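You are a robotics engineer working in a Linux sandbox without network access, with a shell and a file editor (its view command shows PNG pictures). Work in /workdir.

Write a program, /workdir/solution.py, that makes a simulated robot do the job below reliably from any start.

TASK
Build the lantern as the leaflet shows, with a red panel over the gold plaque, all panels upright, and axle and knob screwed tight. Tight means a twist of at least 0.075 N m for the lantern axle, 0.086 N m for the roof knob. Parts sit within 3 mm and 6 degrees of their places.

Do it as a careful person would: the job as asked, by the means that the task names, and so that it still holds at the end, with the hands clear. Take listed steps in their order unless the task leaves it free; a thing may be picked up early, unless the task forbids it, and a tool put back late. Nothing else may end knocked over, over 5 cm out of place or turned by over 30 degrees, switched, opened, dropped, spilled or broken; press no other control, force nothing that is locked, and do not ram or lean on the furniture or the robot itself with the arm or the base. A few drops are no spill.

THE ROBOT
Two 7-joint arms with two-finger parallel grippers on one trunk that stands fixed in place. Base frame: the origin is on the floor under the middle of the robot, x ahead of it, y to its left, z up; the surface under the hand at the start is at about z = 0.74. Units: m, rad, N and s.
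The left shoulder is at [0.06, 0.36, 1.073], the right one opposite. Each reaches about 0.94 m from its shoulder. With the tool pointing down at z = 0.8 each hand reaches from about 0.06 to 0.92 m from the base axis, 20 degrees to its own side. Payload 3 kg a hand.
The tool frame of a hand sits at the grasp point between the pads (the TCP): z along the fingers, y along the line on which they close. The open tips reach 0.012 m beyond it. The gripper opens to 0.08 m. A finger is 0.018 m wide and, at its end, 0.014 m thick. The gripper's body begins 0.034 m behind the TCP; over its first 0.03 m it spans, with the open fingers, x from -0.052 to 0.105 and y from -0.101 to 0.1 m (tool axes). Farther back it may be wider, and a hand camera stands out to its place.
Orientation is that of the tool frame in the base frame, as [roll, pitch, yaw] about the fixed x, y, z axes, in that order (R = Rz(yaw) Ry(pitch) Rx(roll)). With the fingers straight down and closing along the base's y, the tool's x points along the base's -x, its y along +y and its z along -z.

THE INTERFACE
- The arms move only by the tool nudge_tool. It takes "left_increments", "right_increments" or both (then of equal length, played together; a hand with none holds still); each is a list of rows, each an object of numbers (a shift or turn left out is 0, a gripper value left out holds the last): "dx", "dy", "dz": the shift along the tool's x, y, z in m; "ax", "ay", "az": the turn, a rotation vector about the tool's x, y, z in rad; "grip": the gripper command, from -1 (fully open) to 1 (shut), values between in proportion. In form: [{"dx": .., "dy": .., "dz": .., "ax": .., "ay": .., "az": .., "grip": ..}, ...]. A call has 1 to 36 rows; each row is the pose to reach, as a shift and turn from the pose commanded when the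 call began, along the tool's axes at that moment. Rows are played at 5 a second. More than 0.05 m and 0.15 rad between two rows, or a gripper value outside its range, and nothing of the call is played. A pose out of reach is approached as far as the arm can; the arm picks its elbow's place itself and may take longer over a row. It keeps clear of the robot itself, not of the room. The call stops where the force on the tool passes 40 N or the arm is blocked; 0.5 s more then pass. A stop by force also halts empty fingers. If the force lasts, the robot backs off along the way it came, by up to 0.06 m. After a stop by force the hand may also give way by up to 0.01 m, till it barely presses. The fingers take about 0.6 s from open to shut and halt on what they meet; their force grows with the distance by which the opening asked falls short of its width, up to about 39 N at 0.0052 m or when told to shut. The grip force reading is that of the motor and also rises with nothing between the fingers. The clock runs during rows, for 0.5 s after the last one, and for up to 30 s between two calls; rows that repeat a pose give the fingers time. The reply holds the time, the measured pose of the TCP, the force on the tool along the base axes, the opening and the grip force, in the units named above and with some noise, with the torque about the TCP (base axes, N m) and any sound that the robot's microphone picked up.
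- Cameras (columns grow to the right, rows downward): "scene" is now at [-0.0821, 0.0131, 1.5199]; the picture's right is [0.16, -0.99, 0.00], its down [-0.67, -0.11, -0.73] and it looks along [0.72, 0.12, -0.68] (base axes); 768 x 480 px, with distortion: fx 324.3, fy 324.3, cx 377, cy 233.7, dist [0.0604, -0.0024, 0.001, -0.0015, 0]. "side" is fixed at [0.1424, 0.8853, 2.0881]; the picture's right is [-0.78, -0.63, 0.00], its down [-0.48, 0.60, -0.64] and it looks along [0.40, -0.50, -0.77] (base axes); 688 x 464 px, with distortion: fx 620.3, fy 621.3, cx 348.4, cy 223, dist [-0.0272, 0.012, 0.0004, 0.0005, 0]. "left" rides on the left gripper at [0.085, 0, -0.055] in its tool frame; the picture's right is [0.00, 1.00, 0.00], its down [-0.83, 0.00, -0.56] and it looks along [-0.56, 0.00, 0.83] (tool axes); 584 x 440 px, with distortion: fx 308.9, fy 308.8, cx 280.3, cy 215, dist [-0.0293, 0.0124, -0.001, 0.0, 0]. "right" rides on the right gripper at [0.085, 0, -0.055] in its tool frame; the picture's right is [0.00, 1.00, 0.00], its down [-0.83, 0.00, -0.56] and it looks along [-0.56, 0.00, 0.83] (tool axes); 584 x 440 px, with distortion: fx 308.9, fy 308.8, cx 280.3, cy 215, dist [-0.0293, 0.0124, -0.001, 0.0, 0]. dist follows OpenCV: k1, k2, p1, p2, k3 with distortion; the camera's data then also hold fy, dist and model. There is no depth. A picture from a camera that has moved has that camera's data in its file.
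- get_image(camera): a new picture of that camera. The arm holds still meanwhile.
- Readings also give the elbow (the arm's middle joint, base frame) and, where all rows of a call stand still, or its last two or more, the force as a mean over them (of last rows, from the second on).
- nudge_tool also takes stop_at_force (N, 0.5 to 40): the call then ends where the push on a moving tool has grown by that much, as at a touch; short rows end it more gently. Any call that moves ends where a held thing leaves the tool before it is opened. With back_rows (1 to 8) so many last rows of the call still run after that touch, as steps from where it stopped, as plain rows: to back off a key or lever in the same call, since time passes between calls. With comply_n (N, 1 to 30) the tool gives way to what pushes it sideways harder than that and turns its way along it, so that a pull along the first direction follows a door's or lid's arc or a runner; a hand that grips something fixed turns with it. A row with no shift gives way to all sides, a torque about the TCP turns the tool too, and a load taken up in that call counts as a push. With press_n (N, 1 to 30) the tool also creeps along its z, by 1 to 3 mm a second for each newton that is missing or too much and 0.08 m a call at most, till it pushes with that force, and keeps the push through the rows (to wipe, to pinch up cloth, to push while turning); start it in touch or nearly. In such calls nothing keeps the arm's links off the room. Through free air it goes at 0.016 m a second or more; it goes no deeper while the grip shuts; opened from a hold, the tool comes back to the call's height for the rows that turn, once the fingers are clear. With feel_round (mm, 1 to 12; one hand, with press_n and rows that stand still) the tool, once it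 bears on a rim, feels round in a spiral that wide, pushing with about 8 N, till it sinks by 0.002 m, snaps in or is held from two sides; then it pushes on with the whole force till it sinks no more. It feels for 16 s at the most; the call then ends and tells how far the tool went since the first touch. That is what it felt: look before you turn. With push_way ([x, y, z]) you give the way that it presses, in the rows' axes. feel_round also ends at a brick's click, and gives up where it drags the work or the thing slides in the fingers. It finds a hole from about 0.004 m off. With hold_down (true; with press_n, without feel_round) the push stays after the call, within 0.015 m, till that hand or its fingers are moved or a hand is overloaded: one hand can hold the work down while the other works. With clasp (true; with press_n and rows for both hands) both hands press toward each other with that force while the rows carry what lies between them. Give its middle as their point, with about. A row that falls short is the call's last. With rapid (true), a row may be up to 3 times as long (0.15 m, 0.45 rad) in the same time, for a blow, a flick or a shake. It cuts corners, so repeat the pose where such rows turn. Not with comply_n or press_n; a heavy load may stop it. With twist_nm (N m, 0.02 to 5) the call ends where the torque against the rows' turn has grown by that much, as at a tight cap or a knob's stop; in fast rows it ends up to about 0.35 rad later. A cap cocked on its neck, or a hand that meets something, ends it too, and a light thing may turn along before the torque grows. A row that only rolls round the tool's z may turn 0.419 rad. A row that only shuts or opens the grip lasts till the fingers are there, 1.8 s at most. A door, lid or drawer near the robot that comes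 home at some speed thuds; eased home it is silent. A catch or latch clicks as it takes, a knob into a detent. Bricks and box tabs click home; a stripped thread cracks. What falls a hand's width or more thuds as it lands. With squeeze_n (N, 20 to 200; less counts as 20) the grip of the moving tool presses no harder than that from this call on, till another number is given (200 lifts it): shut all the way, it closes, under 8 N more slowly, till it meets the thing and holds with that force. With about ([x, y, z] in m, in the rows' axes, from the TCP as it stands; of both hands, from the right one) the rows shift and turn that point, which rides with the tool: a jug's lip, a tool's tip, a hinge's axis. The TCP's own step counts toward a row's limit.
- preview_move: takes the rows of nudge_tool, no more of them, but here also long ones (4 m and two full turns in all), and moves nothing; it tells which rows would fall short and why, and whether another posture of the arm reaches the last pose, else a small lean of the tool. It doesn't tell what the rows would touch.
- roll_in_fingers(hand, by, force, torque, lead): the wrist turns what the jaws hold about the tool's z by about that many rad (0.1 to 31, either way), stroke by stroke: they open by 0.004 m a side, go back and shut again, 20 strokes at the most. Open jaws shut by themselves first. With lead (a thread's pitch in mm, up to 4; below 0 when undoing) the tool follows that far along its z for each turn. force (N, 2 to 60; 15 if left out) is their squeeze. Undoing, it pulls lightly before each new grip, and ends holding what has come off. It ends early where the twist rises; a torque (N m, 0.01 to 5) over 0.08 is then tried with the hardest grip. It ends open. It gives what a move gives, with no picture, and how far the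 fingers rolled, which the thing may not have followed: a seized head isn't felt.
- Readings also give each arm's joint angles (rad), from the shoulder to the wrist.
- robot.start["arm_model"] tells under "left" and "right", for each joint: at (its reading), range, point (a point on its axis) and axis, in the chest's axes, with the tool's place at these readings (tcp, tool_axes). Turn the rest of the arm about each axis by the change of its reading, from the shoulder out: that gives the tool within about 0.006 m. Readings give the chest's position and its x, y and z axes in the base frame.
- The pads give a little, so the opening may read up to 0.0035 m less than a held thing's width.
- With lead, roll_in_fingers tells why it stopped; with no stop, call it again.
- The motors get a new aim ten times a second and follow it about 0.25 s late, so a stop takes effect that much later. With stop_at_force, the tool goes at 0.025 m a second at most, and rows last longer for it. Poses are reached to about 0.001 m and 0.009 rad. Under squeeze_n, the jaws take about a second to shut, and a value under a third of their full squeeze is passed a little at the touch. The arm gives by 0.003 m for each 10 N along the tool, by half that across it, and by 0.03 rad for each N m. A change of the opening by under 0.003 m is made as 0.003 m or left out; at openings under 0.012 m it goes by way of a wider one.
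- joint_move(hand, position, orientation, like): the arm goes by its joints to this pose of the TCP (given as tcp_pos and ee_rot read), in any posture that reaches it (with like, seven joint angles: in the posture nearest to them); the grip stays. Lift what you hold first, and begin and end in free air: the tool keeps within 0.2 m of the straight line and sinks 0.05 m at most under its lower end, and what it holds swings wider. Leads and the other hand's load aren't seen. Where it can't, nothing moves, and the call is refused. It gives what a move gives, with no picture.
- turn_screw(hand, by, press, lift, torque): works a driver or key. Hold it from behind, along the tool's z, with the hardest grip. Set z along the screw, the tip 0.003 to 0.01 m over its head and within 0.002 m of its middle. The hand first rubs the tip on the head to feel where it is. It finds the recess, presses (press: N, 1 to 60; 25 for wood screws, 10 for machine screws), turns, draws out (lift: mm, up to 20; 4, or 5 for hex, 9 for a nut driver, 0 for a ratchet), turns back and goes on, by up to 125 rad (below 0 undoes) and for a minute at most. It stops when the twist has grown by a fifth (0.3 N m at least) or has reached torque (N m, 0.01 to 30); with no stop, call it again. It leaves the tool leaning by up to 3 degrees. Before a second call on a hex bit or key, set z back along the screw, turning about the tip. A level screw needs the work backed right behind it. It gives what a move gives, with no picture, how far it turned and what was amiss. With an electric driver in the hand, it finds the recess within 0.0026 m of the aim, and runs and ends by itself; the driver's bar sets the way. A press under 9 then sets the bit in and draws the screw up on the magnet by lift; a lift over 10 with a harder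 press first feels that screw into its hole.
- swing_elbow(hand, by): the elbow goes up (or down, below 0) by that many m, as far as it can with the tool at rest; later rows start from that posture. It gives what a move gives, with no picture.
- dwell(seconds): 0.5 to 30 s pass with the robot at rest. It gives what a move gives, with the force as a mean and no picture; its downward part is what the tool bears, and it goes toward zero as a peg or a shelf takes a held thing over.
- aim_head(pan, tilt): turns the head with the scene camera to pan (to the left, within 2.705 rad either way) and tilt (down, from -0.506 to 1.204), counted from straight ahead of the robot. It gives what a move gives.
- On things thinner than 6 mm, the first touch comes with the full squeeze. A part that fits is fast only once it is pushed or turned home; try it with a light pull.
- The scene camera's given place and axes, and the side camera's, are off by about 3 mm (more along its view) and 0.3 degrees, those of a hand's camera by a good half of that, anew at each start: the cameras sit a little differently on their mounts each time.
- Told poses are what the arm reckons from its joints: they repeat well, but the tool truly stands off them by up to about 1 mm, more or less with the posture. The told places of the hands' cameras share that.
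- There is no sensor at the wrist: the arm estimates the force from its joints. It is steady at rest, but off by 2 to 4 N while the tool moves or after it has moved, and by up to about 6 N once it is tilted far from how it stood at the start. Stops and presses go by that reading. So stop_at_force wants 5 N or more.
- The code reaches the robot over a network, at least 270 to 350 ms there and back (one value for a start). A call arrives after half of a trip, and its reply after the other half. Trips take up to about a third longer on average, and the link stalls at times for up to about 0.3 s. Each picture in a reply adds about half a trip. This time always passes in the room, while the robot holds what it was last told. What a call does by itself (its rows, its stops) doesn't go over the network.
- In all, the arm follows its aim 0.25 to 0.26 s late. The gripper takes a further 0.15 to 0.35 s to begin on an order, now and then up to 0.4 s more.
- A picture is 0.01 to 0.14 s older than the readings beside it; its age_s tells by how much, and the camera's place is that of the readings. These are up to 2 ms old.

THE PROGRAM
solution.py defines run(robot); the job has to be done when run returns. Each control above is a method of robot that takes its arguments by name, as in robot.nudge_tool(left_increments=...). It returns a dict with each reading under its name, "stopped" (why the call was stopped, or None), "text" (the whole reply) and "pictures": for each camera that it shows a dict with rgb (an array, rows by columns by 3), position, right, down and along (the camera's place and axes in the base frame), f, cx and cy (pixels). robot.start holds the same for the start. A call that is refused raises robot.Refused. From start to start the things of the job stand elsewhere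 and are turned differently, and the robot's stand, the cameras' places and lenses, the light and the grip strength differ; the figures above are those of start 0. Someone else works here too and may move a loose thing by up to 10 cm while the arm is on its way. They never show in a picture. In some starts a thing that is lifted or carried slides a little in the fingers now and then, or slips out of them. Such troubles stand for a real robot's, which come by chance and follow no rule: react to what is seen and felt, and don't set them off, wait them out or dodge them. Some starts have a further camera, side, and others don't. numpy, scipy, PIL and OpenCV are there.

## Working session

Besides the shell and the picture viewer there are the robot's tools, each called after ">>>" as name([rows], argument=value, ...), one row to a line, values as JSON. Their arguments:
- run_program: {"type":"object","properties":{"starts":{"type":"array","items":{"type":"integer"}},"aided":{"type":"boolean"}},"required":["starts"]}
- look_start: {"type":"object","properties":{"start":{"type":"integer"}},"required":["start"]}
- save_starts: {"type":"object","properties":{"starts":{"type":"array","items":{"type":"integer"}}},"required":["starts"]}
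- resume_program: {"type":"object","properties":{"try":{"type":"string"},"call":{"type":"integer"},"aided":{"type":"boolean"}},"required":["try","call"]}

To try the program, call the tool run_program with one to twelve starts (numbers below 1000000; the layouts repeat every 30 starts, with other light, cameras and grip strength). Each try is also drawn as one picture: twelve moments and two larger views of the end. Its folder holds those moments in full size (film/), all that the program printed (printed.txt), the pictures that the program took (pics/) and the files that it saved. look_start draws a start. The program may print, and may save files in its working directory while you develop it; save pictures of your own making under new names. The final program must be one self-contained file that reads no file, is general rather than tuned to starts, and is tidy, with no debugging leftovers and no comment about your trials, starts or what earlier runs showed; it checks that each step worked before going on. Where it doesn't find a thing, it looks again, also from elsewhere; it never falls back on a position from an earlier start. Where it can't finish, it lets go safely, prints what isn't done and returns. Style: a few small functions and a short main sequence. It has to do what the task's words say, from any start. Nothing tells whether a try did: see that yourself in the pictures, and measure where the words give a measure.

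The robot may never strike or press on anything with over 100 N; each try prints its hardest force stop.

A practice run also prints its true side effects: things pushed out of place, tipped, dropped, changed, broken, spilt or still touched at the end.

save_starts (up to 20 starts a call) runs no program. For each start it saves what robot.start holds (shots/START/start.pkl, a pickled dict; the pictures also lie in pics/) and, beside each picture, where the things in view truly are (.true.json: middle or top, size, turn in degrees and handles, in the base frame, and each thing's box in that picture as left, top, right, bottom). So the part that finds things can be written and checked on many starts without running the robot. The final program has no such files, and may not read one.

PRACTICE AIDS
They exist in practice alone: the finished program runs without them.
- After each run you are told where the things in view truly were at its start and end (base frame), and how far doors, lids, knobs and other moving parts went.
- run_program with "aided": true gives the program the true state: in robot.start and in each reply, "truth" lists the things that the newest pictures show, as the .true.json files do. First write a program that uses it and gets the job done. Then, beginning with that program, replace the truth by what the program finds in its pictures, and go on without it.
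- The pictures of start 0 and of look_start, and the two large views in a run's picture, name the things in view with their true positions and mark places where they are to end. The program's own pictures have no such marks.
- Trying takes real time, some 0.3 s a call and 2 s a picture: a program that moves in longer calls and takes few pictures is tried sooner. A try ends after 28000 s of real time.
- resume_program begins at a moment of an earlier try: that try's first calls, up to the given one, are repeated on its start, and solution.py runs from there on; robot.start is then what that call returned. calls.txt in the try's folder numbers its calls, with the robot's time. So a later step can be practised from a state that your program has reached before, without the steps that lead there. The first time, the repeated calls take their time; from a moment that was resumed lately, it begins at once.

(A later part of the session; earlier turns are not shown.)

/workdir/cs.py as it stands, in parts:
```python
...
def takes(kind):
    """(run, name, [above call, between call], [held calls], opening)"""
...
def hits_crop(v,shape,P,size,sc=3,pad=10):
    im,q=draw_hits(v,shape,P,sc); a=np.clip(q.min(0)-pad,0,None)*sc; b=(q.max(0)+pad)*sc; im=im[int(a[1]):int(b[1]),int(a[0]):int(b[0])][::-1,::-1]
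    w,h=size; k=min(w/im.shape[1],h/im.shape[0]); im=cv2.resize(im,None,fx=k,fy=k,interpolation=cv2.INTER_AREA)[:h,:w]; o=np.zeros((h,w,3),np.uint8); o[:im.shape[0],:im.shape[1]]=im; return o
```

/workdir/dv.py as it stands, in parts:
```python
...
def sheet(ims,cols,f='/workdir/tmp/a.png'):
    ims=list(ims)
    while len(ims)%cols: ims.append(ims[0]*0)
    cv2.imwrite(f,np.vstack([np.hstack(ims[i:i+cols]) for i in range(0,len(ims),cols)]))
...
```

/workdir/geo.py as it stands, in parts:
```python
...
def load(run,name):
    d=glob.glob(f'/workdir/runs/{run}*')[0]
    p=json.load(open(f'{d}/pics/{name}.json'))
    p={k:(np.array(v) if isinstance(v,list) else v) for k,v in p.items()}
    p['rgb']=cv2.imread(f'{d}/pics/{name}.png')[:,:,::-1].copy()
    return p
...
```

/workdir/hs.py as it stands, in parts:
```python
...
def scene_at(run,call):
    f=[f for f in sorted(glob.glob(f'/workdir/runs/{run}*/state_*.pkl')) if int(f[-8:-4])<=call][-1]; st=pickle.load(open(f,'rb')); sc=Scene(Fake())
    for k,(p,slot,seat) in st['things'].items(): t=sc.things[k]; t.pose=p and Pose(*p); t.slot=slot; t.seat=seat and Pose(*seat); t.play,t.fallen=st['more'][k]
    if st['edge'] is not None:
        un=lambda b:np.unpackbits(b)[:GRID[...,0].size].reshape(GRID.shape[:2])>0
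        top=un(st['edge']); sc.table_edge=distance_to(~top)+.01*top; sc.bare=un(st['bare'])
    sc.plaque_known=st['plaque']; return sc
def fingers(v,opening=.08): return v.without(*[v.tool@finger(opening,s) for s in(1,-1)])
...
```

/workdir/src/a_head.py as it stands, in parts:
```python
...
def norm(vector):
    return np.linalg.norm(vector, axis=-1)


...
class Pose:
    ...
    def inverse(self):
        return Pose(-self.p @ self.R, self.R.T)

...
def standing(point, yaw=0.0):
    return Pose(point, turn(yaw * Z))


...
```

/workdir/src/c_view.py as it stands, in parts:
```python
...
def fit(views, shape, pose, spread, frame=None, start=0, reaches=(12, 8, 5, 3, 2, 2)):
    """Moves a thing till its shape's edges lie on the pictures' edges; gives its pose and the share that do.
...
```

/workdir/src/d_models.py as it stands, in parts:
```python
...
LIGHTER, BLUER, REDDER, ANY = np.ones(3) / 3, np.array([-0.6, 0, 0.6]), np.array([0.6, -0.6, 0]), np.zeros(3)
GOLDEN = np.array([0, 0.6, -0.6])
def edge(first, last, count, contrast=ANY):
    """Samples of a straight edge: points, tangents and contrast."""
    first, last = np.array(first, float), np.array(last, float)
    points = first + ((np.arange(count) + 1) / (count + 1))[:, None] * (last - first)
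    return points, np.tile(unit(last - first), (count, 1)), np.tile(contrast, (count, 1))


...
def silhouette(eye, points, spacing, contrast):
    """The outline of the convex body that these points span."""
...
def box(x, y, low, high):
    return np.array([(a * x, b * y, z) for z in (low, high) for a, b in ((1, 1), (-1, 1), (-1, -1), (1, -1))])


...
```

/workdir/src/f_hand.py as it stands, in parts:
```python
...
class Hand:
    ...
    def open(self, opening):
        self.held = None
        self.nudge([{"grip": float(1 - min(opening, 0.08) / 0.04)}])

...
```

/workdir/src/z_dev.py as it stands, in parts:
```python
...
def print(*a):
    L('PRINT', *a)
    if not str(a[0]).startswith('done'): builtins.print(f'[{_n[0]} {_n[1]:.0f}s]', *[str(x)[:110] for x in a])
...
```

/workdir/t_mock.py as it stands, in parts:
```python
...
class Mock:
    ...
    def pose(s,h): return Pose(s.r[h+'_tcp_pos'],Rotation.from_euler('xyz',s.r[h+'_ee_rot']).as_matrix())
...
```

```bash
cd /workdir && cat src/j_steps.py src/k_main.py src/z_dev.py; cat build.py
```

```text
# ---------------------------------------------------------------- the steps

def on_axis(z, yaws=ROUND):
    return [standing((0, 0, z), yaw) for yaw in yaws]


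def working_spot(scene):
    """Where the base should stand for both hands to reach all round it, with a clear way there."""
    here = scene.base.pose.p
    reach = np.max([norm(GRID[..., :2] - hand.shoulder[:2]) for hand in scene.hands], 0)
    if reach[cells(here[None])] < 0.695:
        return here
    gap = distance_to(relief([thing for thing in scene.others(scene.base) if thing.name in ("block", "comb", "roof")]) > 0)
    spots = GRID.reshape(-1, 3)
    narrowest = np.min([gap[cells(here + part * (spots - here))] for part in np.linspace(0.15, 1, 12)], 0).reshape(gap.shape)
    cost = (norm(GRID[..., :2] - here[:2]) + 8 * (reach - 0.675).clip(0) + 60 * (reach - 0.695).clip(0)
            + 6 * (0.135 - gap).clip(0) + 40 * (0.115 - narrowest).clip(0)
            + 12 * (0.1 - scene.table_edge).clip(0) + 100 * (0.08 - scene.table_edge).clip(0))
    return at(spots[cost.argmin()], TABLE)


def see_knob(scene, knob):
    scene.busy = knob
    if not knob.fallen:
        views = look_over(scene, knob, [(0.16, 0.4), (0.25, 0.2)])
        spot, _ = Map(views).search(*LOOKS["knob"][:2], near(knob.pose.p, 0.04))
        pose, share = fit_knob(views, knob, spot.p)
        if share < 0.4:
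            raise Trouble("the knob isn't seen where it was")
        knob.pose = pose


def stand_up(scene, knob, allowed):
    """Turns the lying knob nearly upright, in a grip that leans one way at first and the other way after.

    Where it lies badly for that, it is only laid down on a better spot.
    """
    spots, room = free_spots(scene, knob, allowed), Room(scene.others(knob))
    grips = [Grip((-0.004, 0, 0.013), down(yaw, lean), knob.width) for yaw, lean in ((PI, 1.03), (0, -0.73))]
    places = [standing(spot + 0.0025 * Z, yaw) @ Pose((0, 0, 0), turn(0.19 * Y)) for spot in spots for yaw in ROUND[::2]]
    with suppress(OutOfReach):
        return shift(scene, knob, *scene.plan(knob, places, grips))
    ways = [(hand, grip) for hand in scene.hands for grip in grips if any(room.cost(hand, place @ grip, grip.opening) < 9 for place in places)]
    for limit in (4, 9):
        handy = [pose for pose in same_way_up(knob, spots) if any(room.cost(hand, pose @ grip, 0.047) < limit for hand, grip in ways)]
        with suppress(OutOfReach):
            return shift(scene, knob, *scene.plan(knob, handy, knob.lying_grips))
    move_aside(scene, knob, allowed & ~near(knob.pose.p, 0.1))


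def clear_way(scene, here, goal):
    """Takes the small parts off the way of the base, and the knob well away from where the lantern will stand."""
    off_way, knob = distance_to_way(here, goal), scene.things["knob"]

    def in_the_way(part):
        return off_way[cells(part.pose.p[None])] < min(0.155, norm((part.pose.p - here)[:2]) - 0.005)
    for part in filter(in_the_way, map(scene.things.get, ("drum", "lamp"))):
        move_aside(scene, part, off_way > 0.19)
    if off_way[cells(knob.pose.p[None])] < 0.2:
        with suppress(() if in_the_way(knob) else OutOfReach):
            see_knob(scene, knob)
            (stand_up if is_lying(knob) else move_aside)(scene, knob, off_way > 0.24)


def bring_base_near(scene):
    for hand in scene.hands:
        lay_down(scene, hand)
    for _ in range(3):
        here, goal = scene.base.pose.p, working_spot(scene)
        clear_way(scene, here, goal)
        if norm((goal - here)[:2]) < 0.008:
            return
        scene.busy = None
        drag(scene, scene.base, [at(here + 0.05 * unit(goal - here), TABLE + 0.022)], at(goal - here, 0))
        survey(scene)


def fit_axle(scene, axle):
    mount(scene, axle, on_axis(0.022), base_shape, entry=0.038, hover=0.012, depth=0.024)
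    views = views_round(scene, scene.nearest_hand(axle), axle)
    see_lantern(scene, views, base_shape, axle.seat.p)
    axle.pose, _ = best_fit(views, axle.shape, axle.pose, (0.006, 0.006, 0.003, 0.01, 0.01, 0))
    if norm((axle.pose.p - scene.base.pose.p)[:2]) > 0.004:
        raise Trouble("the axle isn't on its stud")
    scene.plaque_known = False  # the base may turn with the axle
    screw(scene, axle)


def thread_on(scene, part, z, hover):
    """Threads a part on the axle as far as the gripper can go, and lets it slide home."""
    marks = group((base_shape, Pose((0, 0, 0))), (partial(tip_shape, low=0.06), Pose(0.022 * Z)))
    mount(scene, part, on_axis(z), marks, AXLE_TOP, hover, depth=AXLE_TOP - 0.026 - part.grips[0].p[2])


def set_post(scene, post, socket):
    seats = [standing(at(SOCKET * heading(SIXTHS[socket]), 0.01), SIXTHS[socket] + a) for a in SIXTHS[::2]]
    mount(scene, post, seats, base_shape, entry=0.022, hover=0.012, depth=0.01)


def set_panel(scene, panel, side):
    angle = SIXTHS[side] + PI / 6
    middle = at(SOCKET * 0.866 * heading(angle), 0.023)
    posts = [(post_shape, post.seat) for post in scene.parts("post") if post.seat and norm((post.seat.p - middle)[:2]) < 0.05]
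    mount(scene, panel, [standing(middle, angle + a) for a in (PI / 2, -PI / 2)], group((base_shape, Pose((0, 0, 0))), *posts),
          entry=0.149, hover=0.02, depth=AXLE_TOP - 0.027 - 0.113)


def put_roof(scene, roof):
    """The roof hides the lantern, so the hand that will bring it looks there first."""
    seats = on_axis(0.1395, SIXTHS)
    if not scene.holder(roof) and norm((roof.pose.p - scene.base.pose.p)[:2]) > 0.05:
        hand, grip, place = plan_pick(scene, roof, [scene.base.pose @ seat for seat in seats])
        scene.travel(hand, (place @ grip).shifted(0.06 * Z), 0.05)
        marks = group((partial(tip_shape, low=0.12), Pose(0.022 * Z)), *[(post_shape, post.seat) for post in scene.parts("post")])
        see_lantern(scene, [hand.look().without(*hand.hiding())], marks, AXLE_TOP * Z)
        take(scene, roof, hand, grip)
    mount(scene, roof, seats, None, AXLE_TOP, hover=0.015, depth=0.1395)


def ready_knob(scene, knob):
    """Has the knob stand upright on the table."""
    for hand in scene.hands:
        lay_down(scene, hand)
    for _ in range(5):
        see_knob(scene, knob)
        if not is_lying(knob):
            return
        stand_up(scene, knob, ~near(scene.base.pose.p, 0.19))
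    raise Trouble("the knob doesn't stand up")


def screw_knob(scene, knob):
    if not knob.seat and not any(hand.held and hand.grip in knob.grips for hand in scene.hands):
        ready_knob(scene, knob)
    marks = group((roof_shape, scene.things["roof"].seat), (partial(tip_shape, low=0.174), Pose(0.022 * Z)))
    mount(scene, knob, on_axis(0.194), marks, AXLE_TOP, hover=0.025, depth=0.202)
    screw(scene, knob)


# ---------------------------------------------------------------- the job

def put_away(scene):
    for hand in scene.hands:
        lay_down(scene, hand)
        hand.go_aside()


def free_hands(scene):
    """Notes what has slipped out of the fingers, and takes the empty hands off whatever they were about."""
    for hand in scene.hands:
        if hand.held:
            hand.read(scene.robot.dwell(seconds=2))
        if not hand.held or hand.opening < hand.grip.width / 2:
            hand.open(hand.opening + 0.015)
            hand.move(hand.within_reach(hand.pose @ Pose(-0.05 * Z)))
            hand.go_aside()


def recover(scene, new_grip):
    """Looks at the table anew and finds the part that was being handled, which may be on its seat after all."""
    free_hands(scene)
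    if new_grip:
        put_away(scene)
    part = scene.busy
    if not part or scene.holder(part):
        return survey(scene)
    part.fallen = True
    locate(scene, part, survey(scene, all_round=True))
    seat = part.seat and scene.base.pose @ part.seat
    if seat and norm((part.pose @ part.middle - seat @ part.middle)[:2]) < 0.0045 and abs(part.rise_over(seat)) < (0.02 if part.threaded else 0.006):
        part.pose, part.fallen = seat, False
    else:
        part.seat = None


def next_part(scene, kind):
    """One in the fingers, else one that lies in the lantern's way, else the nearest in its rack, which makes room for the rest."""
    def turn_of(part):
        astray = part.fallen * np.sign(norm((part.pose @ part.middle - scene.base.pose.p)[:2]) - 0.2)
        return not scene.holder(part), astray, part.pose.p[0]
    return min((part for part in scene.parts(kind) if not part.seat), key=turn_of)


def attempt(scene, kind, step):
    """Does a step, with a part of this kind if it takes one; after trouble it looks and tries again."""
    parts = []
    for tries in range(TRIES):
        try:
            scene.rechecked = tries > 0
            if tries:
                recover(scene, new_grip=tries == TRIES // 2)
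            if kind and not any(part.seat for part in parts):
                parts = [next_part(scene, kind)]
            scene.busy = parts[0] if parts else None
            return step(scene, *parts)
        except Trouble as trouble:
            print("trouble:", trouble)
    raise Trouble(f"no success in {TRIES} tries")


TRIES = 8
STEPS = [("finding the parts", None, survey), ("bringing the base within reach", None, bring_base_near),
         ("axle", "axle", fit_axle), ("finding the plaque", None, survey),
         ("lamp", "lamp", partial(thread_on, z=0.024, hover=0.04)), ("drum", "drum", partial(thread_on, z=0.064, hover=0.03)),
         *[(f"post in socket {k + 1}", "post", partial(set_post, socket=k)) for k in range(6)],
         *[(f"red panel on side {k + 1}", "red", partial(set_panel, side=k)) for k in (0, 2, 4)],
         *[(f"yellow panel on side {k + 1}", "yellow", partial(set_panel, side=k)) for k in (1, 3, 5)],
         ("roof", "roof", put_roof), ("knob", "knob", screw_knob)]


def run(robot):
    scene = Scene(robot)
    for done, (name, kind, step) in enumerate(STEPS):
        try:
            attempt(scene, kind, step)
        except (Trouble, robot.Refused) as trouble:
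            print(f"Stopped: {trouble}. Not done:", ", ".join(name for name, _, _ in STEPS[done:]))
            break
        print("done:", name)
    try:
        put_away(scene)
    except (Trouble, robot.Refused) as trouble:
        print("The hands aren't clear:", trouble)
# dev logging (written to log.txt, never part of the final build)
import sys, time, pickle, traceback, builtins
np.set_printoptions(precision=4, suppress=True, linewidth=200)
_log = open('log.txt', 'w'); _n = [0, 0.0]; _truth = {}
def L(*a): builtins.print(f'[{_n[0]} {_n[1]:.0f}s]', *a, file=_log, flush=True)
def print(*a):
    L('PRINT', *a)
    if not str(a[0]).startswith('done'): builtins.print(f'[{_n[0]} {_n[1]:.0f}s]', *[str(x)[:110] for x in a])
class Spy:
    def __init__(s, r): s.r = r; s.start = r.start; s.Refused = r.Refused
    def __getattr__(s, k):
        def f(**kw):
            _n[0] += 1
            try: rep = getattr(s.r, k)(**kw)
            except s.Refused as e: L(k, 'REFUSED', e); raise
            _n[1] = rep.get('time', _n[1])
            for t in rep.get('truth', []) or []: _truth[(t['name'], _n[0], tuple(t['centre']))] = t
            if k == 'get_image': L('pic', kw['camera']); return rep
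            h = kw.get('hand') or ('left' if 'left_increments' in kw else 'right')
            rows = kw.get(h + '_increments', [])
            o = {a: b for a, b in kw.items() if 'increments' not in a and a not in ('hand', 'push_way', 'like', 'orientation', 'position')}
            ex = [l[:110] for l in rep['text'].split('\n') if l and not l.startswith(('left_', 'right_', 'time', 'chest', 'head', 'stopped')) and 'joints allow' not in l and 'stops so far' not in l]
            if k[:4] == 'roll': L(list(rep)[-8:], rep.get('fingers rolled'))
            L(k[:5], h[0], len(rows), o or '', rep[h + '_tcp_pos'], 'F', rep[h + '_ft_force'], 'o', rep[h + '_opening'], rep[h + '_finger_force'], 'q', np.round(rep[h + '_joint angles'], 1), (rep['stopped'] or '')[:120], *ex)
            return rep
        return f
def _wrapfit(name):
    f = globals()[name]
    def g(views, shape, pose, *a, **k):
        r = f(views, shape, pose, *a, **k)
        if name == 'best_fit':
            nm = getattr(shape, '__name__', None) or getattr(getattr(shape, 'func', None), '__name__', '')
            L('  fit', sys._getframe(1).f_code.co_name, nm, r[0].p, 'd', ((r[0].p - pose.p) * 1e3).round(1), (rotvec(r[0].R @ pose.R.T) * 1e3).round(), f'share {r[1]:.2f}')
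        else: L('  knob', r[0].p, r[0].R[:, 2].round(2), f'share {r[1]:.2f}')
        return r
    globals()[name] = g
_wrapfit('best_fit'); _wrapfit('fit_knob')
_search = Map.search
def _s(self, probes, yaws, allowed=1):
    r = _search(self, probes, yaws, allowed); L('  search', [k for k, v in LOOKS.items() if v[0] is probes], r[0].p, f'yaw {r[0].yaw:.2f} score {r[1]:.2f}'); return r
Map.search = _s
_plan = Scene.plan
def _p(self, part, places, grips):
    t = time.time(); h, g, p = _plan(self, part, places, grips); room = Room(self.others(part)); w = g.opening
    L('  plan', part.name, h.name, g.p, g.width, 'twists %.2f %.2f' % (h.twist(part.pose @ g), h.twist(p @ g)), 'stretch %.3f %.3f' % (h.stretch(part.pose @ g), h.stretch(p @ g)), 'cost %.1f %.1f' % (room.cost(h, part.pose @ g, w), room.cost(h, p @ g, w)), 'lean %.2f' % np.arccos(-(part.pose @ g).R[2, 2].clip(-1, 1)), p.p, f'{time.time() - t:.1f}s')
    return h, g, p
Scene.plan = _p
def _trace(name):
    f = globals()[name]
    def g(*a, **k):
        L('>', name, *[x.name for x in a if hasattr(x, 'name')]); r = f(*a, **k)
        if name == 'locate': L('  located', a[1].pose @ a[1].middle, a[1].pose.R[2].round(2), 'axis', a[1].pose.R[:, 2].round(2))
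        if name in ('hunt', 'fit_any_way'): P = r if name == 'hunt' else r[0]; L('  ' + name, P @ a[2].middle, P.R[:, 2].round(2), '' if name == 'hunt' else round(r[1], 2))
        return r
    globals()[name] = g
for _x in 'locate hunt fit_any_way hand_over draw_free recover lay_down survey take screw stand_up drag'.split(): _trace(_x)
_attempt = attempt; _k = [0]
def _pp(P): return P and (P.p, P.R)
def attempt(scene, kind, step):
    st = dict(k=_k[0], n=_n[0], things={k: (_pp(t.pose), t.slot, _pp(t.seat)) for k, t in scene.things.items()}, err=[h.camera_error for h in scene.hands], plaque=scene.plaque_known,
              more={k: (t.play, t.fallen) for k, t in scene.things.items()},
              edge=None if scene.bare is None else np.packbits(scene.table_edge > 0), bare=None if scene.bare is None else np.packbits(scene.bare))
    pickle.dump(st, open(f'state_{_n[0]:04d}.pkl', 'wb')); _k[0] += 1
    return _attempt(scene, kind, step)
DROPS = {}; ONLY = None; _dice = [None]
_follow = Hand.follow
def _f(self, way, goal, **o):
    key = self.held and next((k for k in DROPS if k in self.held.name and DROPS[k] > 0), None)
    if key and len(way) > 12 and 'hand_over' not in [f.name for f in traceback.extract_stack()] and self.pose.p[2] < 0.97 and _dice[0].random() < 0.8:
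        DROPS[key] -= 1; i = int(len(way) * _dice[0].uniform(0.05, 0.9)); way = [self.within_reach(p) for p in way]
        self.move(self.pose.shifted(0.025 * Z), *way[:i + 1], **o); held, self.held = self.held, None
        builtins.print(f'[{_n[0]}] DROP', held.name, (self.pose @ self.hold).p.round(3)); L('DROP', held.name)
        self.move(*way[i + 1:i + 5], opening=self.opening + 0.012, **o); self.shut(); self.held = held
        raise Trouble('injected drop')
    return _follow(self, way, goal, **o)
Hand.follow = _f
MISS = {}
_line_up = line_up
def line_up(scene, hand, seat, *a):
    key = next((k for k in MISS if k in hand.held.name and MISS[k]), None)
    if key:
        d = MISS[key].pop(0); seat = seat @ Pose(np.r_[d, 0] / 1e3); builtins.print(f'[{_n[0]}] MISS', hand.held.name, d); L('MISS', d)
    return _line_up(scene, hand, seat, *a)
_recover = recover; CAP = 1900
def recover(scene, new_grip):
    if _n[1] > CAP: raise scene.robot.Refused('dev time cap')
    return _recover(scene, new_grip)
_run = run; RESUME = None
def run(robot):
    global STEPS, Scene
    _dice[0] = np.random.default_rng(int(abs(robot.start['pictures']['scene']['f'] if 'scene' in robot.start['pictures'] else 1) * 1000))
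    for k in DROPS: DROPS[k] = int(DROPS[k] + _dice[0].random())
    if RESUME:
        st = pickle.loads(RESUME); _n[0] = st['n']; _k[0] = st['k']; STEPS = STEPS[st['k']:]
        class R2:
            start = dict(robot.start, pictures={h: robot.get_image(camera=h)['pictures'][h] for h in ('left', 'right')})
        sc = Scene(R2); spy = Spy(robot); sc.robot = spy; sc.plaque_known = st['plaque']; _n[0] += 2
        for h, e in zip(sc.hands, st['err']): h.camera_error = e; h.robot = spy
        for k, (p, slot, seat) in st['things'].items(): t = sc.things[k]; t.pose = p and Pose(*p); t.slot = slot; t.seat = seat and Pose(*seat); t.play, t.fallen = st['more'][k]
        un = lambda b: np.unpackbits(b)[:GRID[..., 0].size].reshape(GRID.shape[:2]) > 0
        top = un(st['edge']); sc.table_edge = distance_to(~top) + .01 * top; sc.bare = un(st['bare']); Scene = lambda r: sc
    if ONLY: STEPS = [s for s in STEPS if __import__('re').search(ONLY, s[0])]
    try: _run(Spy(robot))
    except Exception: L(traceback.format_exc()); raise
    finally: builtins.print('end at call', _n[0], 'time', _n[1])
# build.py [dev [RUN CALL] [NAME=VALUE ...]]
import glob,sys
s=''.join(open(f).read() for f in sorted(glob.glob('/workdir/src/[a-y]_*.py')))
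a=[x for x in sys.argv if '=' not in x]
if 'dev' in a: s+='\n\n'+open('/workdir/src/z_dev.py').read()+''.join(x+'\n' for x in sys.argv if '=' in x)
if len(a)>3: s+=f"RESUME = {open(glob.glob(f'/workdir/runs/{a[2]}*/state_{int(a[3]):04d}.pkl')[0],'rb').read()!r}\n"
open('/workdir/solution.py','w').write(s); compile(s,'s','exec'); print(len(s.split('\n')),'lines')
```

```bash
cd /workdir && cat cs.py; echo ------; cat t49.py; echo ------; cat t48.py; echo -----; cat t47.py; echo ----; cat dv.py; cat hs.py; cat ed.py; cat l; ls runs | tail -30
```

```text
# cases from the logs
from hs import *
RUNS=[f.split('/')[1] for f in sorted(glob.glob('runs/02[89]*/log.txt')+glob.glob('runs/03[1-9]*/log.txt')+glob.glob('runs/04*/log.txt'))]
def lines(run):
    out=[]
    for l in open(f'runs/{run}/log.txt'):
        m=re.match(r'\[(\d+) \d+s\] (.*)',l)
        if m: out.append((int(m.group(1)),m.group(2)))
    return out
def nums(s): return np.array([float(x) for x in re.findall(r'-?\d+\.?\d*(?:e-?\d+)?',s)])
def fitline(l):
    m=re.match(r'\s*fit (\S+) (\S+) \[([^\]]*)\] d \[([^\]]*)\] \[([^\]]*)\] share (\S+)',l)
    return m and dict(fn=m.group(1),shape=m.group(2),p=nums(m.group(3)),d=nums(m.group(4))/1e3,r=nums(m.group(5))/1e3,share=float(m.group(6)))
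def takes(kind):
    """(run, name, [above call, between call], [held calls], opening)"""
    for run in RUNS:
        L=lines(run); cur=None
        for c,l in L:
            if l.startswith('> take') or l.startswith('> recover') or 'PRINT done' in l:
                if cur and len(cur['see'])>0: yield cur
                cur=None
                if l.startswith('> take') and kind in l: cur=dict(run=run,name=' '.join(l.split()[2:-1]),hand=l.split()[-1],call=c,see=[],held=[],lant=[])
            f=fitline(l)
            if cur and f:
                key={'fit_standing':'see','<genexpr>':'see','see_held':'held','see_lantern':'lant'}.get(f['fn'])
                if key and c not in [x[0] for x in cur[key]]: cur[key].append((c,f))
        if cur and cur['see']: yield cur
import contextlib,io
def seen_groups(kind,which=(0,1),least=.45,limit=40):
    G=[]
    for t in takes(kind):
        sc=scene_at(t['run'],t['call']); part=sc.things[t['name']]
        if part.fallen or part.pose is None or part.pose.R[2,2]<.99: continue
        for k in which:
            if k>=len(t['see']): continue
            c,f=t['see'][k]
            if abs(f['p'][2]-part.pose.p[2])>.003 or norm(f['p']-part.pose.p)>.015: continue
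            v=VC(t['run'],c); v=fingers(v,part.grips[0].opening); P=Pose(at(f['p'],TABLE+(part.slot[1][2] if part.slot else 0)),part.pose.R)
            P,s=fit_standing([v],part.shape,part.play,P,.002)
            if s>least: G.append(([v],P,(.002,.002,.0004,*part.play),s,f['share'],t['run'],c))
    return G[::max(1,len(G)//limit)]
def lantern_cases():
    for run in RUNS:
        name=None
        for c,l in lines(run):
            if l.startswith('> take'): name=' '.join(l.split()[2:-1])
            f=fitline(l)
            if f and f['fn']=='see_lantern': yield run,c,name,f
def lantern_case(run,c,name,f):
    """scene, masked view, logged base pose"""
    sc=scene_at(run,c); v=VC(run,c); part=sc.things[name]; B=standing(at(f['p'],TABLE),sc.base.pose.yaw+f['r'][2])
    held=[fitline(l) for k,l in lines(run) if k==c and 'see_held' in l]
    hide=[v.tool@finger(part.width if held else .05,s) for s in(1,-1)]
    if held:
        yaw=bearing(v.tool.R[:,1])-PI/2; hide+=[standing(held[0]['p'],yaw)@b for b in part.bodies]
    return sc,v.without(*hide),B,(held[0]['p'] if held else None)
class H: pass
def held_case(run,c,name,yaw=None,off=(0,0,0),pv=0):
    h=H(); h.held=all_things()[name]; v=VC(run,c); h.pose=v.tool
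    res=[]
    for g in ([h.held.grips[yaw]] if yaw is not None else h.held.grips[:2] if 'post' in name else h.held.grips[:1]):
        hold=Pose(off,turn(pv*Y))@g.inverse(); res.append((fit([v],h.held.shape,h.pose@hold,(.001,.001,.001,.004,.01,.02),h.pose)[1],hold))
    h.hold=max(res,key=lambda r:r[0])[1]; return h,v
def draw_hits(v,shape,P,sc=3,reach=2):
    pts,tg,c=map(np.concatenate,zip(*shape(P.inverse()@v.camera.p))); n,gap,w,seen=find_edges(v,P@pts,tg@P.R.T,c,reach)
    ok=(abs(gap)<1.2)&(w>.3); im=draw(v,v.rgb,(P@pts)[ok],sc); im=draw(v,v.rgb,(P@pts)[~ok&seen],sc,(255,0,255),im); return im,v.project(P@pts)
def hits_crop(v,shape,P,size,sc=3,pad=10):
    im,q=draw_hits(v,shape,P,sc); a=np.clip(q.min(0)-pad,0,None)*sc; b=(q.max(0)+pad)*sc; im=im[int(a[1]):int(b[1]),int(a[0]):int(b[0])][::-1,::-1]
    w,h=size; k=min(w/im.shape[1],h/im.shape[0]); im=cv2.resize(im,None,fx=k,fy=k,interpolation=cv2.INTER_AREA)[:h,:w]; o=np.zeros((h,w,3),np.uint8); o[:im.shape[0],:im.shape[1]]=im; return o
------
from cs import *
T=list(takes('panel')); ims=[]
for t in [T[i] for i in (0,3,12,15,36,47,49,50,54)]:
    sc=scene_at(t['run'],t['call']); part=sc.things[t['name']]; v=fingers(VC(t['run'],t['see'][0][0]),.023)
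    best=max((best_fit([v],part.shape,part.pose@Pose((dx,0,0),turn(l*X)),(.004,.004,.0008,.04,.003,.05),standing(part.pose.p,part.pose.yaw)) for l in(-.08,0,.08) for dx in(-.006,.006)),key=lambda r:r[1])
    d=part.pose.inverse()@best[0]; print(t['run'],t['name'],(d.p*1e3).round(1),(rotvec(d.R)*1e3).round(),round(best[1],2)); ims.append(hits_crop(v,part.shape,best[0],(174,800),4))
sheet(ims,9)
------
from cs import *
ims=[]
for run,c in (('032_start162',464),('029_start132',176),('033_start194',140),('033_start194',183),('033_start183',142),('032_start150',224)):
    h,v=held_case(run,c,'post 1'); see_held(h,v); print((h.hold.p*1e3).round(1)); ims.append(hits_crop(v,h.held.shape,h.pose@h.hold,(262,800),4))
sheet(ims,6)
-----
# see_lantern on recorded views: old result, new result, and from displaced priors
from cs import *
def one(x):
    run,c,name,f=x
    sc,v,B,hp=lantern_case(run,c,name,f); B0=sc.base.pose
    v=v.without(*[p.pose@b for p,_ in sc.riders(sc.base) for b in p.bodies]); out=[]
    pt=B0.inverse()@at(hp,TABLE+.022)
    for d in ((0,0,0),(.003,0,.02),(0,-.003,0),(-.003,.003,-.02)):
        P,s=best_fit([v],base_shape,standing(B0.p+np.r_[d[:2],0],B0.yaw+d[2]),(0.003,0.003,0.0005,0.002,0.002,0.025)); out.append((P@pt,s))
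    R=v.tool.R; q=np.array([o[0] for o in out])
    return run,c,name,f['share'],out[0][1],((q[0]-B0@pt)@R*1e3)[:2],((B@pt-B0@pt)@R*1e3)[:2],norm((q-q[0])[:,:2]).max()*1e3,wrap(bearing(hp-B0.p)-bearing(R[:,0]))
if __name__=='__main__':
    from multiprocessing import Pool
    C=[x for x in lantern_cases() if x[2] and 'post' in x[2] and x[3]['shape']=='base_shape']
    R=Pool(2).map(one,C)
    for r in R:
        if r[4]<.55 or r[7]>.4 or norm(r[5])>1.8 or norm(r[5]-r[6])>1.2: print(r[0][9:],r[1],r[2],'share %.2f -> %.2f'%r[3:5],'new',r[5].round(1),'old',r[6].round(1),'scatter %.1f side %.1f'%r[7:9])
    for nm,sel in (('outside',lambda r:abs(r[8])<1),('inside',lambda r:abs(r[8])>2)):
        S=[r for r in R if sel(r)]; print(nm,len(S),'share',np.percentile([r[4] for r in S],(0,10,50)).round(2),'new-old',np.median([r[5]-r[6] for r in S],0).round(2),'mad new',np.median(abs(np.array([r[5] for r in S])),0).round(2),'old',np.median(abs(np.array([r[6] for r in S])),0).round(2))
----
import pickle,glob,json,re,sys,time
for f in sorted(glob.glob('/workdir/src/[a-y]_*.py')): exec(compile(open(f).read(),f,'exec'))
from geo import load
np.set_printoptions(precision=4,suppress=True,linewidth=160)
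def truth(s):
    seen={}
    for f in sorted(glob.glob(f'/workdir/shots/{s%30}/pics/*.true.json')):
        for t in json.load(open(f))['things']: seen[(t['name'],tuple(t['centre']))]=t
    return lambda n:[t for t in seen.values() if n in t['name']]
def draw(v,rgb,samples,sc=2,col=(0,255,0),im=None,g=0.7):
    if im is None: im=cv2.resize((255*(rgb[:,:,::-1]/255.)**g).astype(np.uint8),None,fx=sc,fy=sc,interpolation=cv2.INTER_CUBIC)
    for q,s in zip(v.project(samples[0]),samples[3]):
        if s: cv2.circle(im,(int((q[0]+.5)*sc*16-8),int((q[1]+.5)*sc*16-8)),16,col,-1,cv2.LINE_AA,4)
    return im
import functools
@functools.cache
def cal(run,hand): return camera_error(load(run,'000_'+hand)) if hand in('left','right') else np.zeros(3)
def V(run,name):
    p=load(run,name); v=View(p,cal(run,name.split('_')[1])); v.rgb=p['rgb']; return v
def crop(v,samples,sc=3,pad=15,size=None,g=0.7):
    im=draw(v,v.rgb,samples,sc,g=g); q=v.project(samples[0]); a=np.clip(q.min(0)-pad,0,None)*sc; b=(q.max(0)+pad)*sc
    im=im[int(a[1]):int(b[1]),int(a[0]):int(b[0])][::-1,::-1]
    if size:
        k=size/max(im.shape[:2]); im=cv2.resize(im,None,fx=k,fy=k,interpolation=cv2.INTER_AREA)[:size,:size]; o=np.zeros((size,size,3),np.uint8); o[:im.shape[0],:im.shape[1]]=im; return o
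    return im
def sheet(ims,cols,f='/workdir/tmp/a.png'):
    ims=list(ims)
    while len(ims)%cols: ims.append(ims[0]*0)
    cv2.imwrite(f,np.vstack([np.hstack(ims[i:i+cols]) for i in range(0,len(ims),cols)]))
def samples(shape,pose,v):
    pts=np.concatenate([e[0] for e in shape(pose.inverse()@v.camera.p)]); return pose@pts
def draw(v,rgb,pts,sc=2,col=(0,255,0),im=None,g=0.7):
    if im is None: im=cv2.resize((255*(rgb[:,:,::-1]/255.)**g).astype(np.uint8),None,fx=sc,fy=sc,interpolation=cv2.INTER_CUBIC)
    for q in v.project(pts): cv2.circle(im,(int((q[0]+.5)*sc*16-8),int((q[1]+.5)*sc*16-8)),18,col,-1,cv2.LINE_AA,4)
    return im
def crop(v,pts,sc=3,pad=15,size=None,g=0.7):
    im=draw(v,v.rgb,pts,sc,g=g); q=v.project(pts); a=np.clip(q.min(0)-pad,0,None)*sc; b=(q.max(0)+pad)*sc
    im=im[int(a[1]):int(b[1]),int(a[0]):int(b[0])][::-1,::-1]
    if size:
        w,h=(size,size) if np.isscalar(size) else size
        k=min(w/im.shape[1],h/im.shape[0]); im=cv2.resize(im,None,fx=k,fy=k,interpolation=cv2.INTER_AREA)[:h,:w]; o=np.zeros((h,w,3),np.uint8); o[:im.shape[0],:im.shape[1]]=im; return o
    return im
def V(run,name):
    p=load(run,name); h=name.split('_')[1]
    has=glob.glob(f'/workdir/runs/{run}*/pics/000_left.png')
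    v=View(p,cal(run if has else '010',h)); v.rgb=p['rgb']; v.tool=View(p).camera@MOUNT.inverse(); return v
def tilt_of(P): return rotvec(P.R)
def gfit(groups,shape,k0,ks,reaches=(5,3,3,2,2,2)):
    """groups: [(views,pose,spread)]; shape(eye,k). joint fit of shape params and poses"""
    k0=np.array(k0,float); ks=np.array(ks,float); n=len(k0); N=n+6*len(groups); x=np.zeros(N)
    def P(i,x):
        _,pose,sp=groups[i]; y=x[n+6*i:n+6*i+6]*np.array(sp); return Pose(pose.p+y[:3],turn(y[3:])@pose.R)
    for reach in reaches:
        J=[];G=[];W=[]
        for i,(views,_,_) in enumerate(groups):
            now=P(i,x)
            for v in views:
                eye=now.inverse()@v.camera.p
                def S(x): return list(map(np.concatenate,zip(*shape(eye,k0+x[:n]*ks))))
                pts,tg,c=S(x); nr,gap,w,seen=find_edges(v,now@pts,tg@now.R.T,c,reach); q=v.project(now@pts)
                j=np.zeros((len(pts),N))
                for a in list(range(n))+list(range(n+6*i,n+6*i+6)):
                    y=x.copy(); y[a]+=1e-3; p2=S(y)[0] if a<n else pts
                    if p2.shape==pts.shape: j[:,a]=((v.project(P(i,y)@p2)-q)*nr).sum(1)*1e3
                J.append(j);G.append(gap);W.append(w)
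        J=np.vstack(J);G=np.concatenate(G);W=np.concatenate(W); st=np.zeros(N)
        for sc in (.6,.4,.25,.2):
            t=W/(1+((G-J@st)/(sc*reach))**2)**2/2; H=(J.T*t)@J+np.eye(N); st=np.linalg.solve(H,(J.T*t)@G-x)
        x=x+st
    print('k',k0+x[:n]*ks,'sd mm',np.sqrt(np.diag(np.linalg.inv(H)))[:n]*ks*1e3,'share',round(W[abs(G)<1.2].sum()/len(W),2))
    return k0+x[:n]*ks,[P(i,x) for i in range(len(groups))]
MOUNT = Pose((0.085, 0, -0.0555), turn((-0.4675, -0.4675, 1.5202)))
def camera_error(picture):
    view = View(picture); tool = view.camera @ MOUNT.inverse()
    found, _ = best_fit([view], pads_shape, tool, [0.003] * 3 + [0] * 3, tool)
    return (tool.p - found.p) @ view.camera.R
def picname(run,call):
    run=glob.glob(f'/workdir/runs/{run}*')[0]
    calls=[int(re.match(r'\[(\d+)',l).group(1)) for l in open(f'{run}/log.txt') if ' pic ' in l]
    fs=sorted((f.split('/')[-1][:-4] for f in glob.glob(f'{run}/pics/*.png') if '/000_' not in f),key=lambda f:int(f.split('_')[0]))
    return fs[len(fs)-len(calls)+calls.index(call)]
def VC(run,call): return V(run,picname(run,call))
def state(run,call):
    f=[f for f in sorted(glob.glob(f'/workdir/runs/{run}*/state_*.pkl')) if int(f[-8:-4])<=call][-1]; st=pickle.load(open(f,'rb')); th=all_things()
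    old='post 0' in st['things']
    for k,(p,slot,seat) in st['things'].items(): t=th[NEW(k) if old else k]; t.pose=p and Pose(*p); t.slot=slot; t.seat=seat and Pose(*seat)
    return th
def NEW(k): return k[:-1]+str(int(k[-1])+1) if k[-1].isdigit() else k
# scene_at(run, call): a Scene with the state saved at or before this call
from dv import *
class Fake:
    def __init__(s,n=0): s.start=pickle.load(open(f'/workdir/shots/{n}/start.pkl','rb'))
def scene_at(run,call):
    f=[f for f in sorted(glob.glob(f'/workdir/runs/{run}*/state_*.pkl')) if int(f[-8:-4])<=call][-1]; st=pickle.load(open(f,'rb')); sc=Scene(Fake())
    for k,(p,slot,seat) in st['things'].items(): t=sc.things[k]; t.pose=p and Pose(*p); t.slot=slot; t.seat=seat and Pose(*seat); t.play,t.fallen=st['more'][k]
    if st['edge'] is not None:
        un=lambda b:np.unpackbits(b)[:GRID[...,0].size].reshape(GRID.shape[:2])>0
        top=un(st['edge']); sc.table_edge=distance_to(~top)+.01*top; sc.bare=un(st['bare'])
    sc.plaque_known=st['plaque']; return sc
def fingers(v,opening=.08): return v.without(*[v.tool@finger(opening,s) for s in(1,-1)])
def views_of(run,calls):
    out=[]
    for c in calls:
        v=VC(run,c); out.append(v if 'scene' in picname(run,c) else fingers(v))
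    return out
def plan_pic(sc,part=None,marks=(),k=3):
    im=np.dstack([(sc.table_edge>0)*90+sc.bare*60]*3).astype(np.uint8); h=relief(sc.others(part)); im[h>0]=np.c_[(h[h>0]-.74)*1200,255-(h[h>0]-.74)*1200,0*h[h>0]+80].clip(0,255)
    if part: im[relief([part])>0]=(0,0,255)
    for m in marks: im[cells(m[None])]=(255,255,255)
    return cv2.resize(im[20:200,30:-30][::-1,::-1].copy(),None,fx=k,fy=k,interpolation=0)
def sub(f,a,b,n=1):
    f='/workdir/src/'+f if '/' not in f else f
    s=open(f).read(); assert a in s,(f,a); open(f,'w').write(s.replace(a,b,n))
def cut(f,a,b,new):
    f='/workdir/src/'+f if '/' not in f else f
    s=open(f).read(); i=s.index(a); j=s.index(b,i) if b else len(s); open(f,'w').write(s[:i]+new+s[j:])
#!/bin/sh
python /workdir/lg.py "$@" | grep -v '<genexpr>'
025_start66
025_start68
025_start69
026_start60
027_start70
027_start71
027_start72
027_start73
028_start102
028_start76
028_start79
028_start90
029_start106
029_start109
029_start120
029_start132
030_start0
031_start107
031_start117
031_start91
031_start98
032_start139
032_start150
032_start152
032_start162
033_start183
033_start185
033_start189
033_start194
034_start60
```

```bash
cd /workdir && cat > t50.py <<'EOF'
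# panels in the comb: contrast variants; consistency between the view from above and the view between the fingers
from cs import *
import sys
def shp(eye,contrast,mode):
    x, y = np.sign(eye[0]) * np.array([0.0375, 0.0025])
    side={'hue':contrast,'any':ANY,'mix':contrast}[mode]; end={'hue':contrast,'any':ANY,'mix':ANY}[mode]
    ends = [edge((-x, y, 0.123), (-x, -y, 0.123), 10, end), edge((x, -y, 0), (x, y, 0), 8, end), edge((x, -y, 0.123), (x, y, 0.123), 10)]
    edge_on = abs(eye[1]) < 0.04 < abs(eye[0]) and eye[2] > 0.123
    return silhouette(eye, box(0.0375, 0.0025, 0, 0.123), 0.005, side) + (ends if edge_on else [])
def one(t):
    sc=scene_at(t['run'],t['call']); part=sc.things[t['name']]
    if part.fallen or len(t['see'])<2: return None
    con=-REDDER if 'red' in t['name'] else -GOLDEN; out={}
    for mode in ('hue','any','mix'):
        S=partial(shp,contrast=con,mode=mode); r=[]
        for k in (0,1):
            v=fingers(VC(t['run'],t['see'][k][0]),.023); dice=np.random.default_rng(0)
            P0=part.pose if k==0 else r[0][0]
            T=[fit([v],S,P0,(.004,.004,.0008,.05,.003,.05),standing(P0.p,P0.yaw),dice.normal(0,1 if k==0 else .4,6)*(i>0)) for i in range(24)]
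            T.sort(key=lambda x:-x[1]); top=lambda P:P@(0,0,.113)
            sec=[s for P,s in T if norm(top(P)-top(T[0][0]))>.002]
            r.append((T[0][0],T[0][1],sec[0] if sec else 0,np.mean([norm(top(P)-top(T[0][0]))<.001 for P,s in T])))
        d=(r[1][0]@(0,0,.113)-r[0][0]@(0,0,.113))@part.pose.R*1e3
        out[mode]=(r[0][1],r[0][2],r[0][3],r[1][1],r[1][2],r[1][3],*d[:2])
    return t['run'],t['name'],out
if __name__=='__main__':
    from multiprocessing import Pool
    R=[r for r in Pool(2).map(one,list(takes('panel'))) if r]; pickle.dump(R,open('tmp/t50.pkl','wb'))
    for mode in ('hue','any','mix'):
        A=np.array([r[2][mode] for r in R]); print(mode,len(A))
        print('  above share',np.percentile(A[:,0],(0,10,50)).round(2),'margin',np.percentile(A[:,0]-A[:,1],(0,10,50)).round(2),'basin',np.percentile(A[:,2],(0,10,50)).round(2))
        print('  betw. share',np.percentile(A[:,3],(0,10,50)).round(2),'margin',np.percentile(A[:,3]-A[:,4],(0,10,50)).round(2),'basin',np.percentile(A[:,5],(0,10,50)).round(2))
        print('  |dx|',np.percentile(abs(A[:,6]),(50,90,100)).round(2),'|dy|',np.percentile(abs(A[:,7]),(50,90,100)).round(2))
EOF
time python t50.py
```

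```text
hue 59
  above share [0.03 0.45 0.63] margin [0.03 0.14 0.29] basin [0.12 0.25 0.5 ]
  betw. share [0.04 0.47 0.63] margin [0.   0.04 0.25] basin [0.08 0.37 0.79]
  |dx| [0.66 2.87 5.21] |dy| [0.16 0.58 5.37]
any 59
  above share [0.37 0.81 0.87] margin [0.05 0.2  0.3 ] basin [0.04 0.08 0.21]
  betw. share [0.36 0.71 0.83] margin [0.02 0.11 0.27] basin [0.04 0.38 0.54]
  |dx| [0.75 3.4  5.14] |dy| [0.14 0.34 1.12]
mix 59
  above share [0.05 0.51 0.67] margin [0.02 0.13 0.2 ] basin [0.04 0.17 0.42]
  betw. share [0.04 0.53 0.67] margin [0.01 0.06 0.51] basin [0.04 0.36 0.79]
  |dx| [0.75 3.02 5.19] |dy| [0.16 0.45 2.36]
real	0m43.879s
user	1m24.062s
sys	0m1.373s
```

```bash
cd /workdir && cat > t51.py <<'EOF'
from t50 import *
R=pickle.load(open('tmp/t50.pkl','rb')); T=[t for t in takes('panel')]
for r in R: print(r[0][4:],r[1],np.round(r[2]['any'],2),np.round(r[2]['hue'][6],1))
EOF
python t51.py
```

```text
start76 red panel 1 [ 0.98  0.56  0.17  0.83  0.6   0.58 -0.68 -0.21] -0.2
start76 red panel 2 [ 0.93  0.53  0.17  0.82  0.75  0.29 -0.17 -0.11] -0.1
start76 red panel 3 [ 0.91  0.55  0.21  0.81  0.44  0.54 -0.91 -0.06] -0.8
start76 yellow panel 1 [ 0.88  0.6   0.04  0.9   0.78  0.62 -0.58 -0.11] -0.7
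start76 yellow panel 2 [ 0.93  0.6   0.08  0.93  0.8   0.58 -0.73 -0.31] -0.7
start76 yellow panel 3 [ 0.91  0.63  0.04  0.91  0.46  0.67 -0.8   0.28] -0.9
start79 red panel 1 [ 0.82  0.53  0.25  0.71  0.46  0.71  2.34 -0.25] 0.4
start79 red panel 2 [ 0.83  0.51  0.25  0.71  0.69  0.5   4.1  -0.34] -0.1
start79 red panel 3 [ 0.91  0.38  0.33  0.74  0.58  0.67  0.17 -0.09] 0.1
start79 yellow panel 1 [ 0.9   0.59  0.25  0.89  0.68  0.38 -1.58 -0.2 ] -1.6
start79 yellow panel 2 [ 0.95  0.6   0.17  0.99  0.49  0.46  0.86 -0.34] 0.4
start90 red panel 1 [ 0.85  0.47  0.25  0.66  0.54  0.62 -1.65  0.05] -1.6
start90 red panel 2 [ 0.87  0.5   0.21  0.77  0.52  0.62  0.18 -0.17] 0.0
start90 red panel 3 [ 0.8   0.49  0.21  0.8   0.6   0.58 -0.55  0.1 ] -1.0
start90 yellow panel 1 [ 0.94  0.6   0.17  0.81  0.5   0.67 -0.93  0.17] -0.9
start90 yellow panel 2 [ 0.83  0.64  0.08  0.78  0.47  0.54 -0.41 -0.25] -0.2
start90 yellow panel 3 [0.8  0.58 0.04 0.93 0.47 0.67 0.55 0.12] 0.2
start106 red panel 1 [ 0.85  0.61  0.25  0.76  0.37  0.71 -0.61  0.03] -0.6
start106 red panel 2 [ 0.91  0.45  0.38  0.88  0.42  0.71 -0.11 -0.17] -0.1
start106 red panel 3 [ 0.85  0.55  0.25  0.82  0.4   0.67 -0.9  -0.12] -1.0
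start106 yellow panel 1 [ 0.86  0.64  0.12  0.92  0.64  0.62 -0.17 -0.24] -0.0
start106 yellow panel 2 [ 0.86  0.62  0.21  0.92  0.59  0.62  0.42 -0.21] 0.7
start106 yellow panel 3 [ 0.91  0.6   0.08  0.83  0.48  0.75 -0.67  0.14] -0.1
start109 red panel 1 [ 0.93  0.64  0.25  0.75  0.48  0.54 -2.35 -0.22] -2.6
start109 red panel 2 [ 0.88  0.67  0.25  0.8   0.39  0.54 -2.63 -0.61] -2.8
start109 red panel 3 [ 0.94  0.62  0.25  0.81  0.57  0.62 -0.37 -0.03] -0.2
start109 yellow panel 1 [ 0.89  0.69  0.25  0.99  0.62  0.5  -0.14 -0.28] -0.2
start109 yellow panel 2 [ 0.95  0.54  0.25  0.97  0.67  0.67 -0.34 -0.2 ] 0.1
start109 yellow panel 3 [ 0.9   0.6   0.21  0.99  0.34  0.75  0.16 -0.07] 0.3
start120 red panel 1 [ 0.85  0.56  0.12  0.74  0.64  0.08 -4.68  0.01] -4.3
start120 red panel 2 [ 0.87  0.58  0.12  0.71  0.62  0.42 -4.16 -0.12] -4.2
start120 red panel 3 [ 0.84  0.55  0.08  0.71  0.31  0.62 -1.01  0.05] 0.5
start120 yellow panel 1 [ 0.85  0.65  0.04  0.86  0.43  0.67 -1.3   0.17] -1.1
start139 red panel 1 [0.8  0.49 0.21 0.73 0.61 0.54 0.73 0.  ] 0.6
start139 red panel 3 [ 0.84  0.54  0.25  0.82  0.62  0.38 -1.38 -0.27] -1.4
start150 red panel 1 [ 0.86  0.5   0.25  0.7   0.49  0.5  -3.28 -0.39] -3.3
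start150 red panel 1 [ 0.37  0.31  0.04  0.36  0.34  0.04 -1.16  1.12] 1.2
start162 red panel 1 [ 0.87  0.57  0.12  0.92  0.51  0.54 -0.03 -0.  ] -0.1
start162 red panel 2 [ 0.81  0.6   0.08  0.96  0.67  0.75 -0.32  0.12] -0.2
start162 red panel 3 [ 0.93  0.56  0.21  0.82  0.68  0.38 -0.52  0.06] -0.5
start162 yellow panel 1 [ 0.92  0.58  0.25  0.96  0.56  0.5   0.37 -0.17] -0.7
start162 yellow panel 2 [ 0.88  0.66  0.21  1.    0.66  0.79 -0.46 -0.09] -0.8
start162 yellow panel 3 [ 0.86  0.49  0.25  0.89  0.64  0.38 -0.75  0.28] -0.6
start183 red panel 1 [ 0.9   0.57  0.17  0.83  0.44  0.54 -0.43 -0.03] -0.6
start183 red panel 2 [ 0.93  0.53  0.17  0.77  0.43  0.67 -3.86 -0.11] -3.9
start183 red panel 3 [ 0.85  0.53  0.17  0.78  0.55  0.54 -0.94 -0.22] 0.1
start183 yellow panel 2 [ 0.9   0.6   0.08  0.95  0.53  0.54 -0.61 -0.36] -0.7
start189 red panel 1 [ 0.86  0.67  0.25  0.72  0.61  0.5  -5.14  0.07] -5.2
start189 red panel 2 [ 0.85  0.57  0.25  0.83  0.75  0.29 -5.08  0.31] -5.1
start189 red panel 3 [ 0.83  0.55  0.25  0.88  0.46  0.62 -1.62 -0.07] -1.6
start189 yellow panel 1 [ 0.87  0.67  0.21  0.87  0.43  0.46 -1.42  0.04] -1.3
start189 yellow panel 2 [ 0.89  0.72  0.25  0.89  0.67  0.42 -0.49 -0.04] -0.4
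start189 yellow panel 3 [ 0.79  0.63  0.12  0.97  0.68  0.38  0.89 -0.16] 0.6
start194 red panel 1 [ 0.84  0.61  0.17  0.84  0.72  0.29 -0.99 -0.14] -0.9
start194 red panel 2 [ 0.91  0.53  0.25  0.81  0.54  0.38 -1.12 -0.19] -1.0
start194 red panel 3 [ 0.77  0.5   0.29  0.83  0.68  0.54 -0.79 -0.1 ] -1.2
start194 yellow panel 1 [ 0.89  0.62  0.04  0.91  0.5   0.54 -0.04 -0.08] 0.1
start194 yellow panel 2 [ 0.9   0.56  0.25  1.    0.67  0.46 -0.35 -0.09] -0.5
start194 yellow panel 3 [ 0.87  0.47  0.29  0.87  0.62  0.42 -0.95  0.38] -0.7
```

```bash
cd /workdir && cat > t51.py <<'EOF'
from t50 import *
ims=[]
for run,name in (('033_start189','red panel 1'),('029_start120','red panel 1'),('033_start183','red panel 2'),('029_start109','red panel 2')):
    t=next(t for t in takes('panel') if t['run']==run and t['name']==name)
    sc=scene_at(t['run'],t['call']); part=sc.things[t['name']]; S=partial(shp,contrast=-REDDER,mode='any'); P0=part.pose
    for k in (0,1):
        v=fingers(VC(t['run'],t['see'][k][0]),.023); dice=np.random.default_rng(0)
        P0,s=max((fit([v],S,P0,(.004,.004,.0008,.05,.003,.05),standing(P0.p,P0.yaw),dice.normal(0,1 if k==0 else .4,6)*(i>0)) for i in range(24)),key=lambda r:r[1])
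        print(run,k,P0.p,(P0.inverse()@v.camera.p),s); ims.append(hits_crop(v,S,P0,(196,800),4,pad=25))
sheet(ims,8)
EOF
python t51.py
```

```text
033_start189 0 [ 0.6405 -0.3178  0.7485] [ 0.0893 -0.0117  0.2251] 0.8569195237293926
033_start189 1 [ 0.6399 -0.3128  0.7486] [ 0.0927 -0.0037  0.1697] 0.7239433957787316
029_start120 0 [ 0.6681 -0.1354  0.7485] [ 0.0934 -0.0103  0.223 ] 0.8484528018063621
029_start120 1 [ 0.6687 -0.1308  0.7469] [ 0.0916 -0.0037  0.1707] 0.7352321983168001
033_start183 0 [ 0.7282 -0.1619  0.7485] [ 0.0852 -0.0085  0.2194] 0.9254970154872066
033_start183 1 [ 0.7282 -0.158   0.7484] [0.089  0.0038 0.1638] 0.7671763781433303
029_start109 0 [ 0.7762 -0.1961  0.7486] [ 0.0854 -0.0098  0.2239] 0.875113286461398
029_start109 1 [ 0.7751 -0.1937  0.7487] [ 0.0882 -0.0002  0.1687] 0.7974988969736824
```

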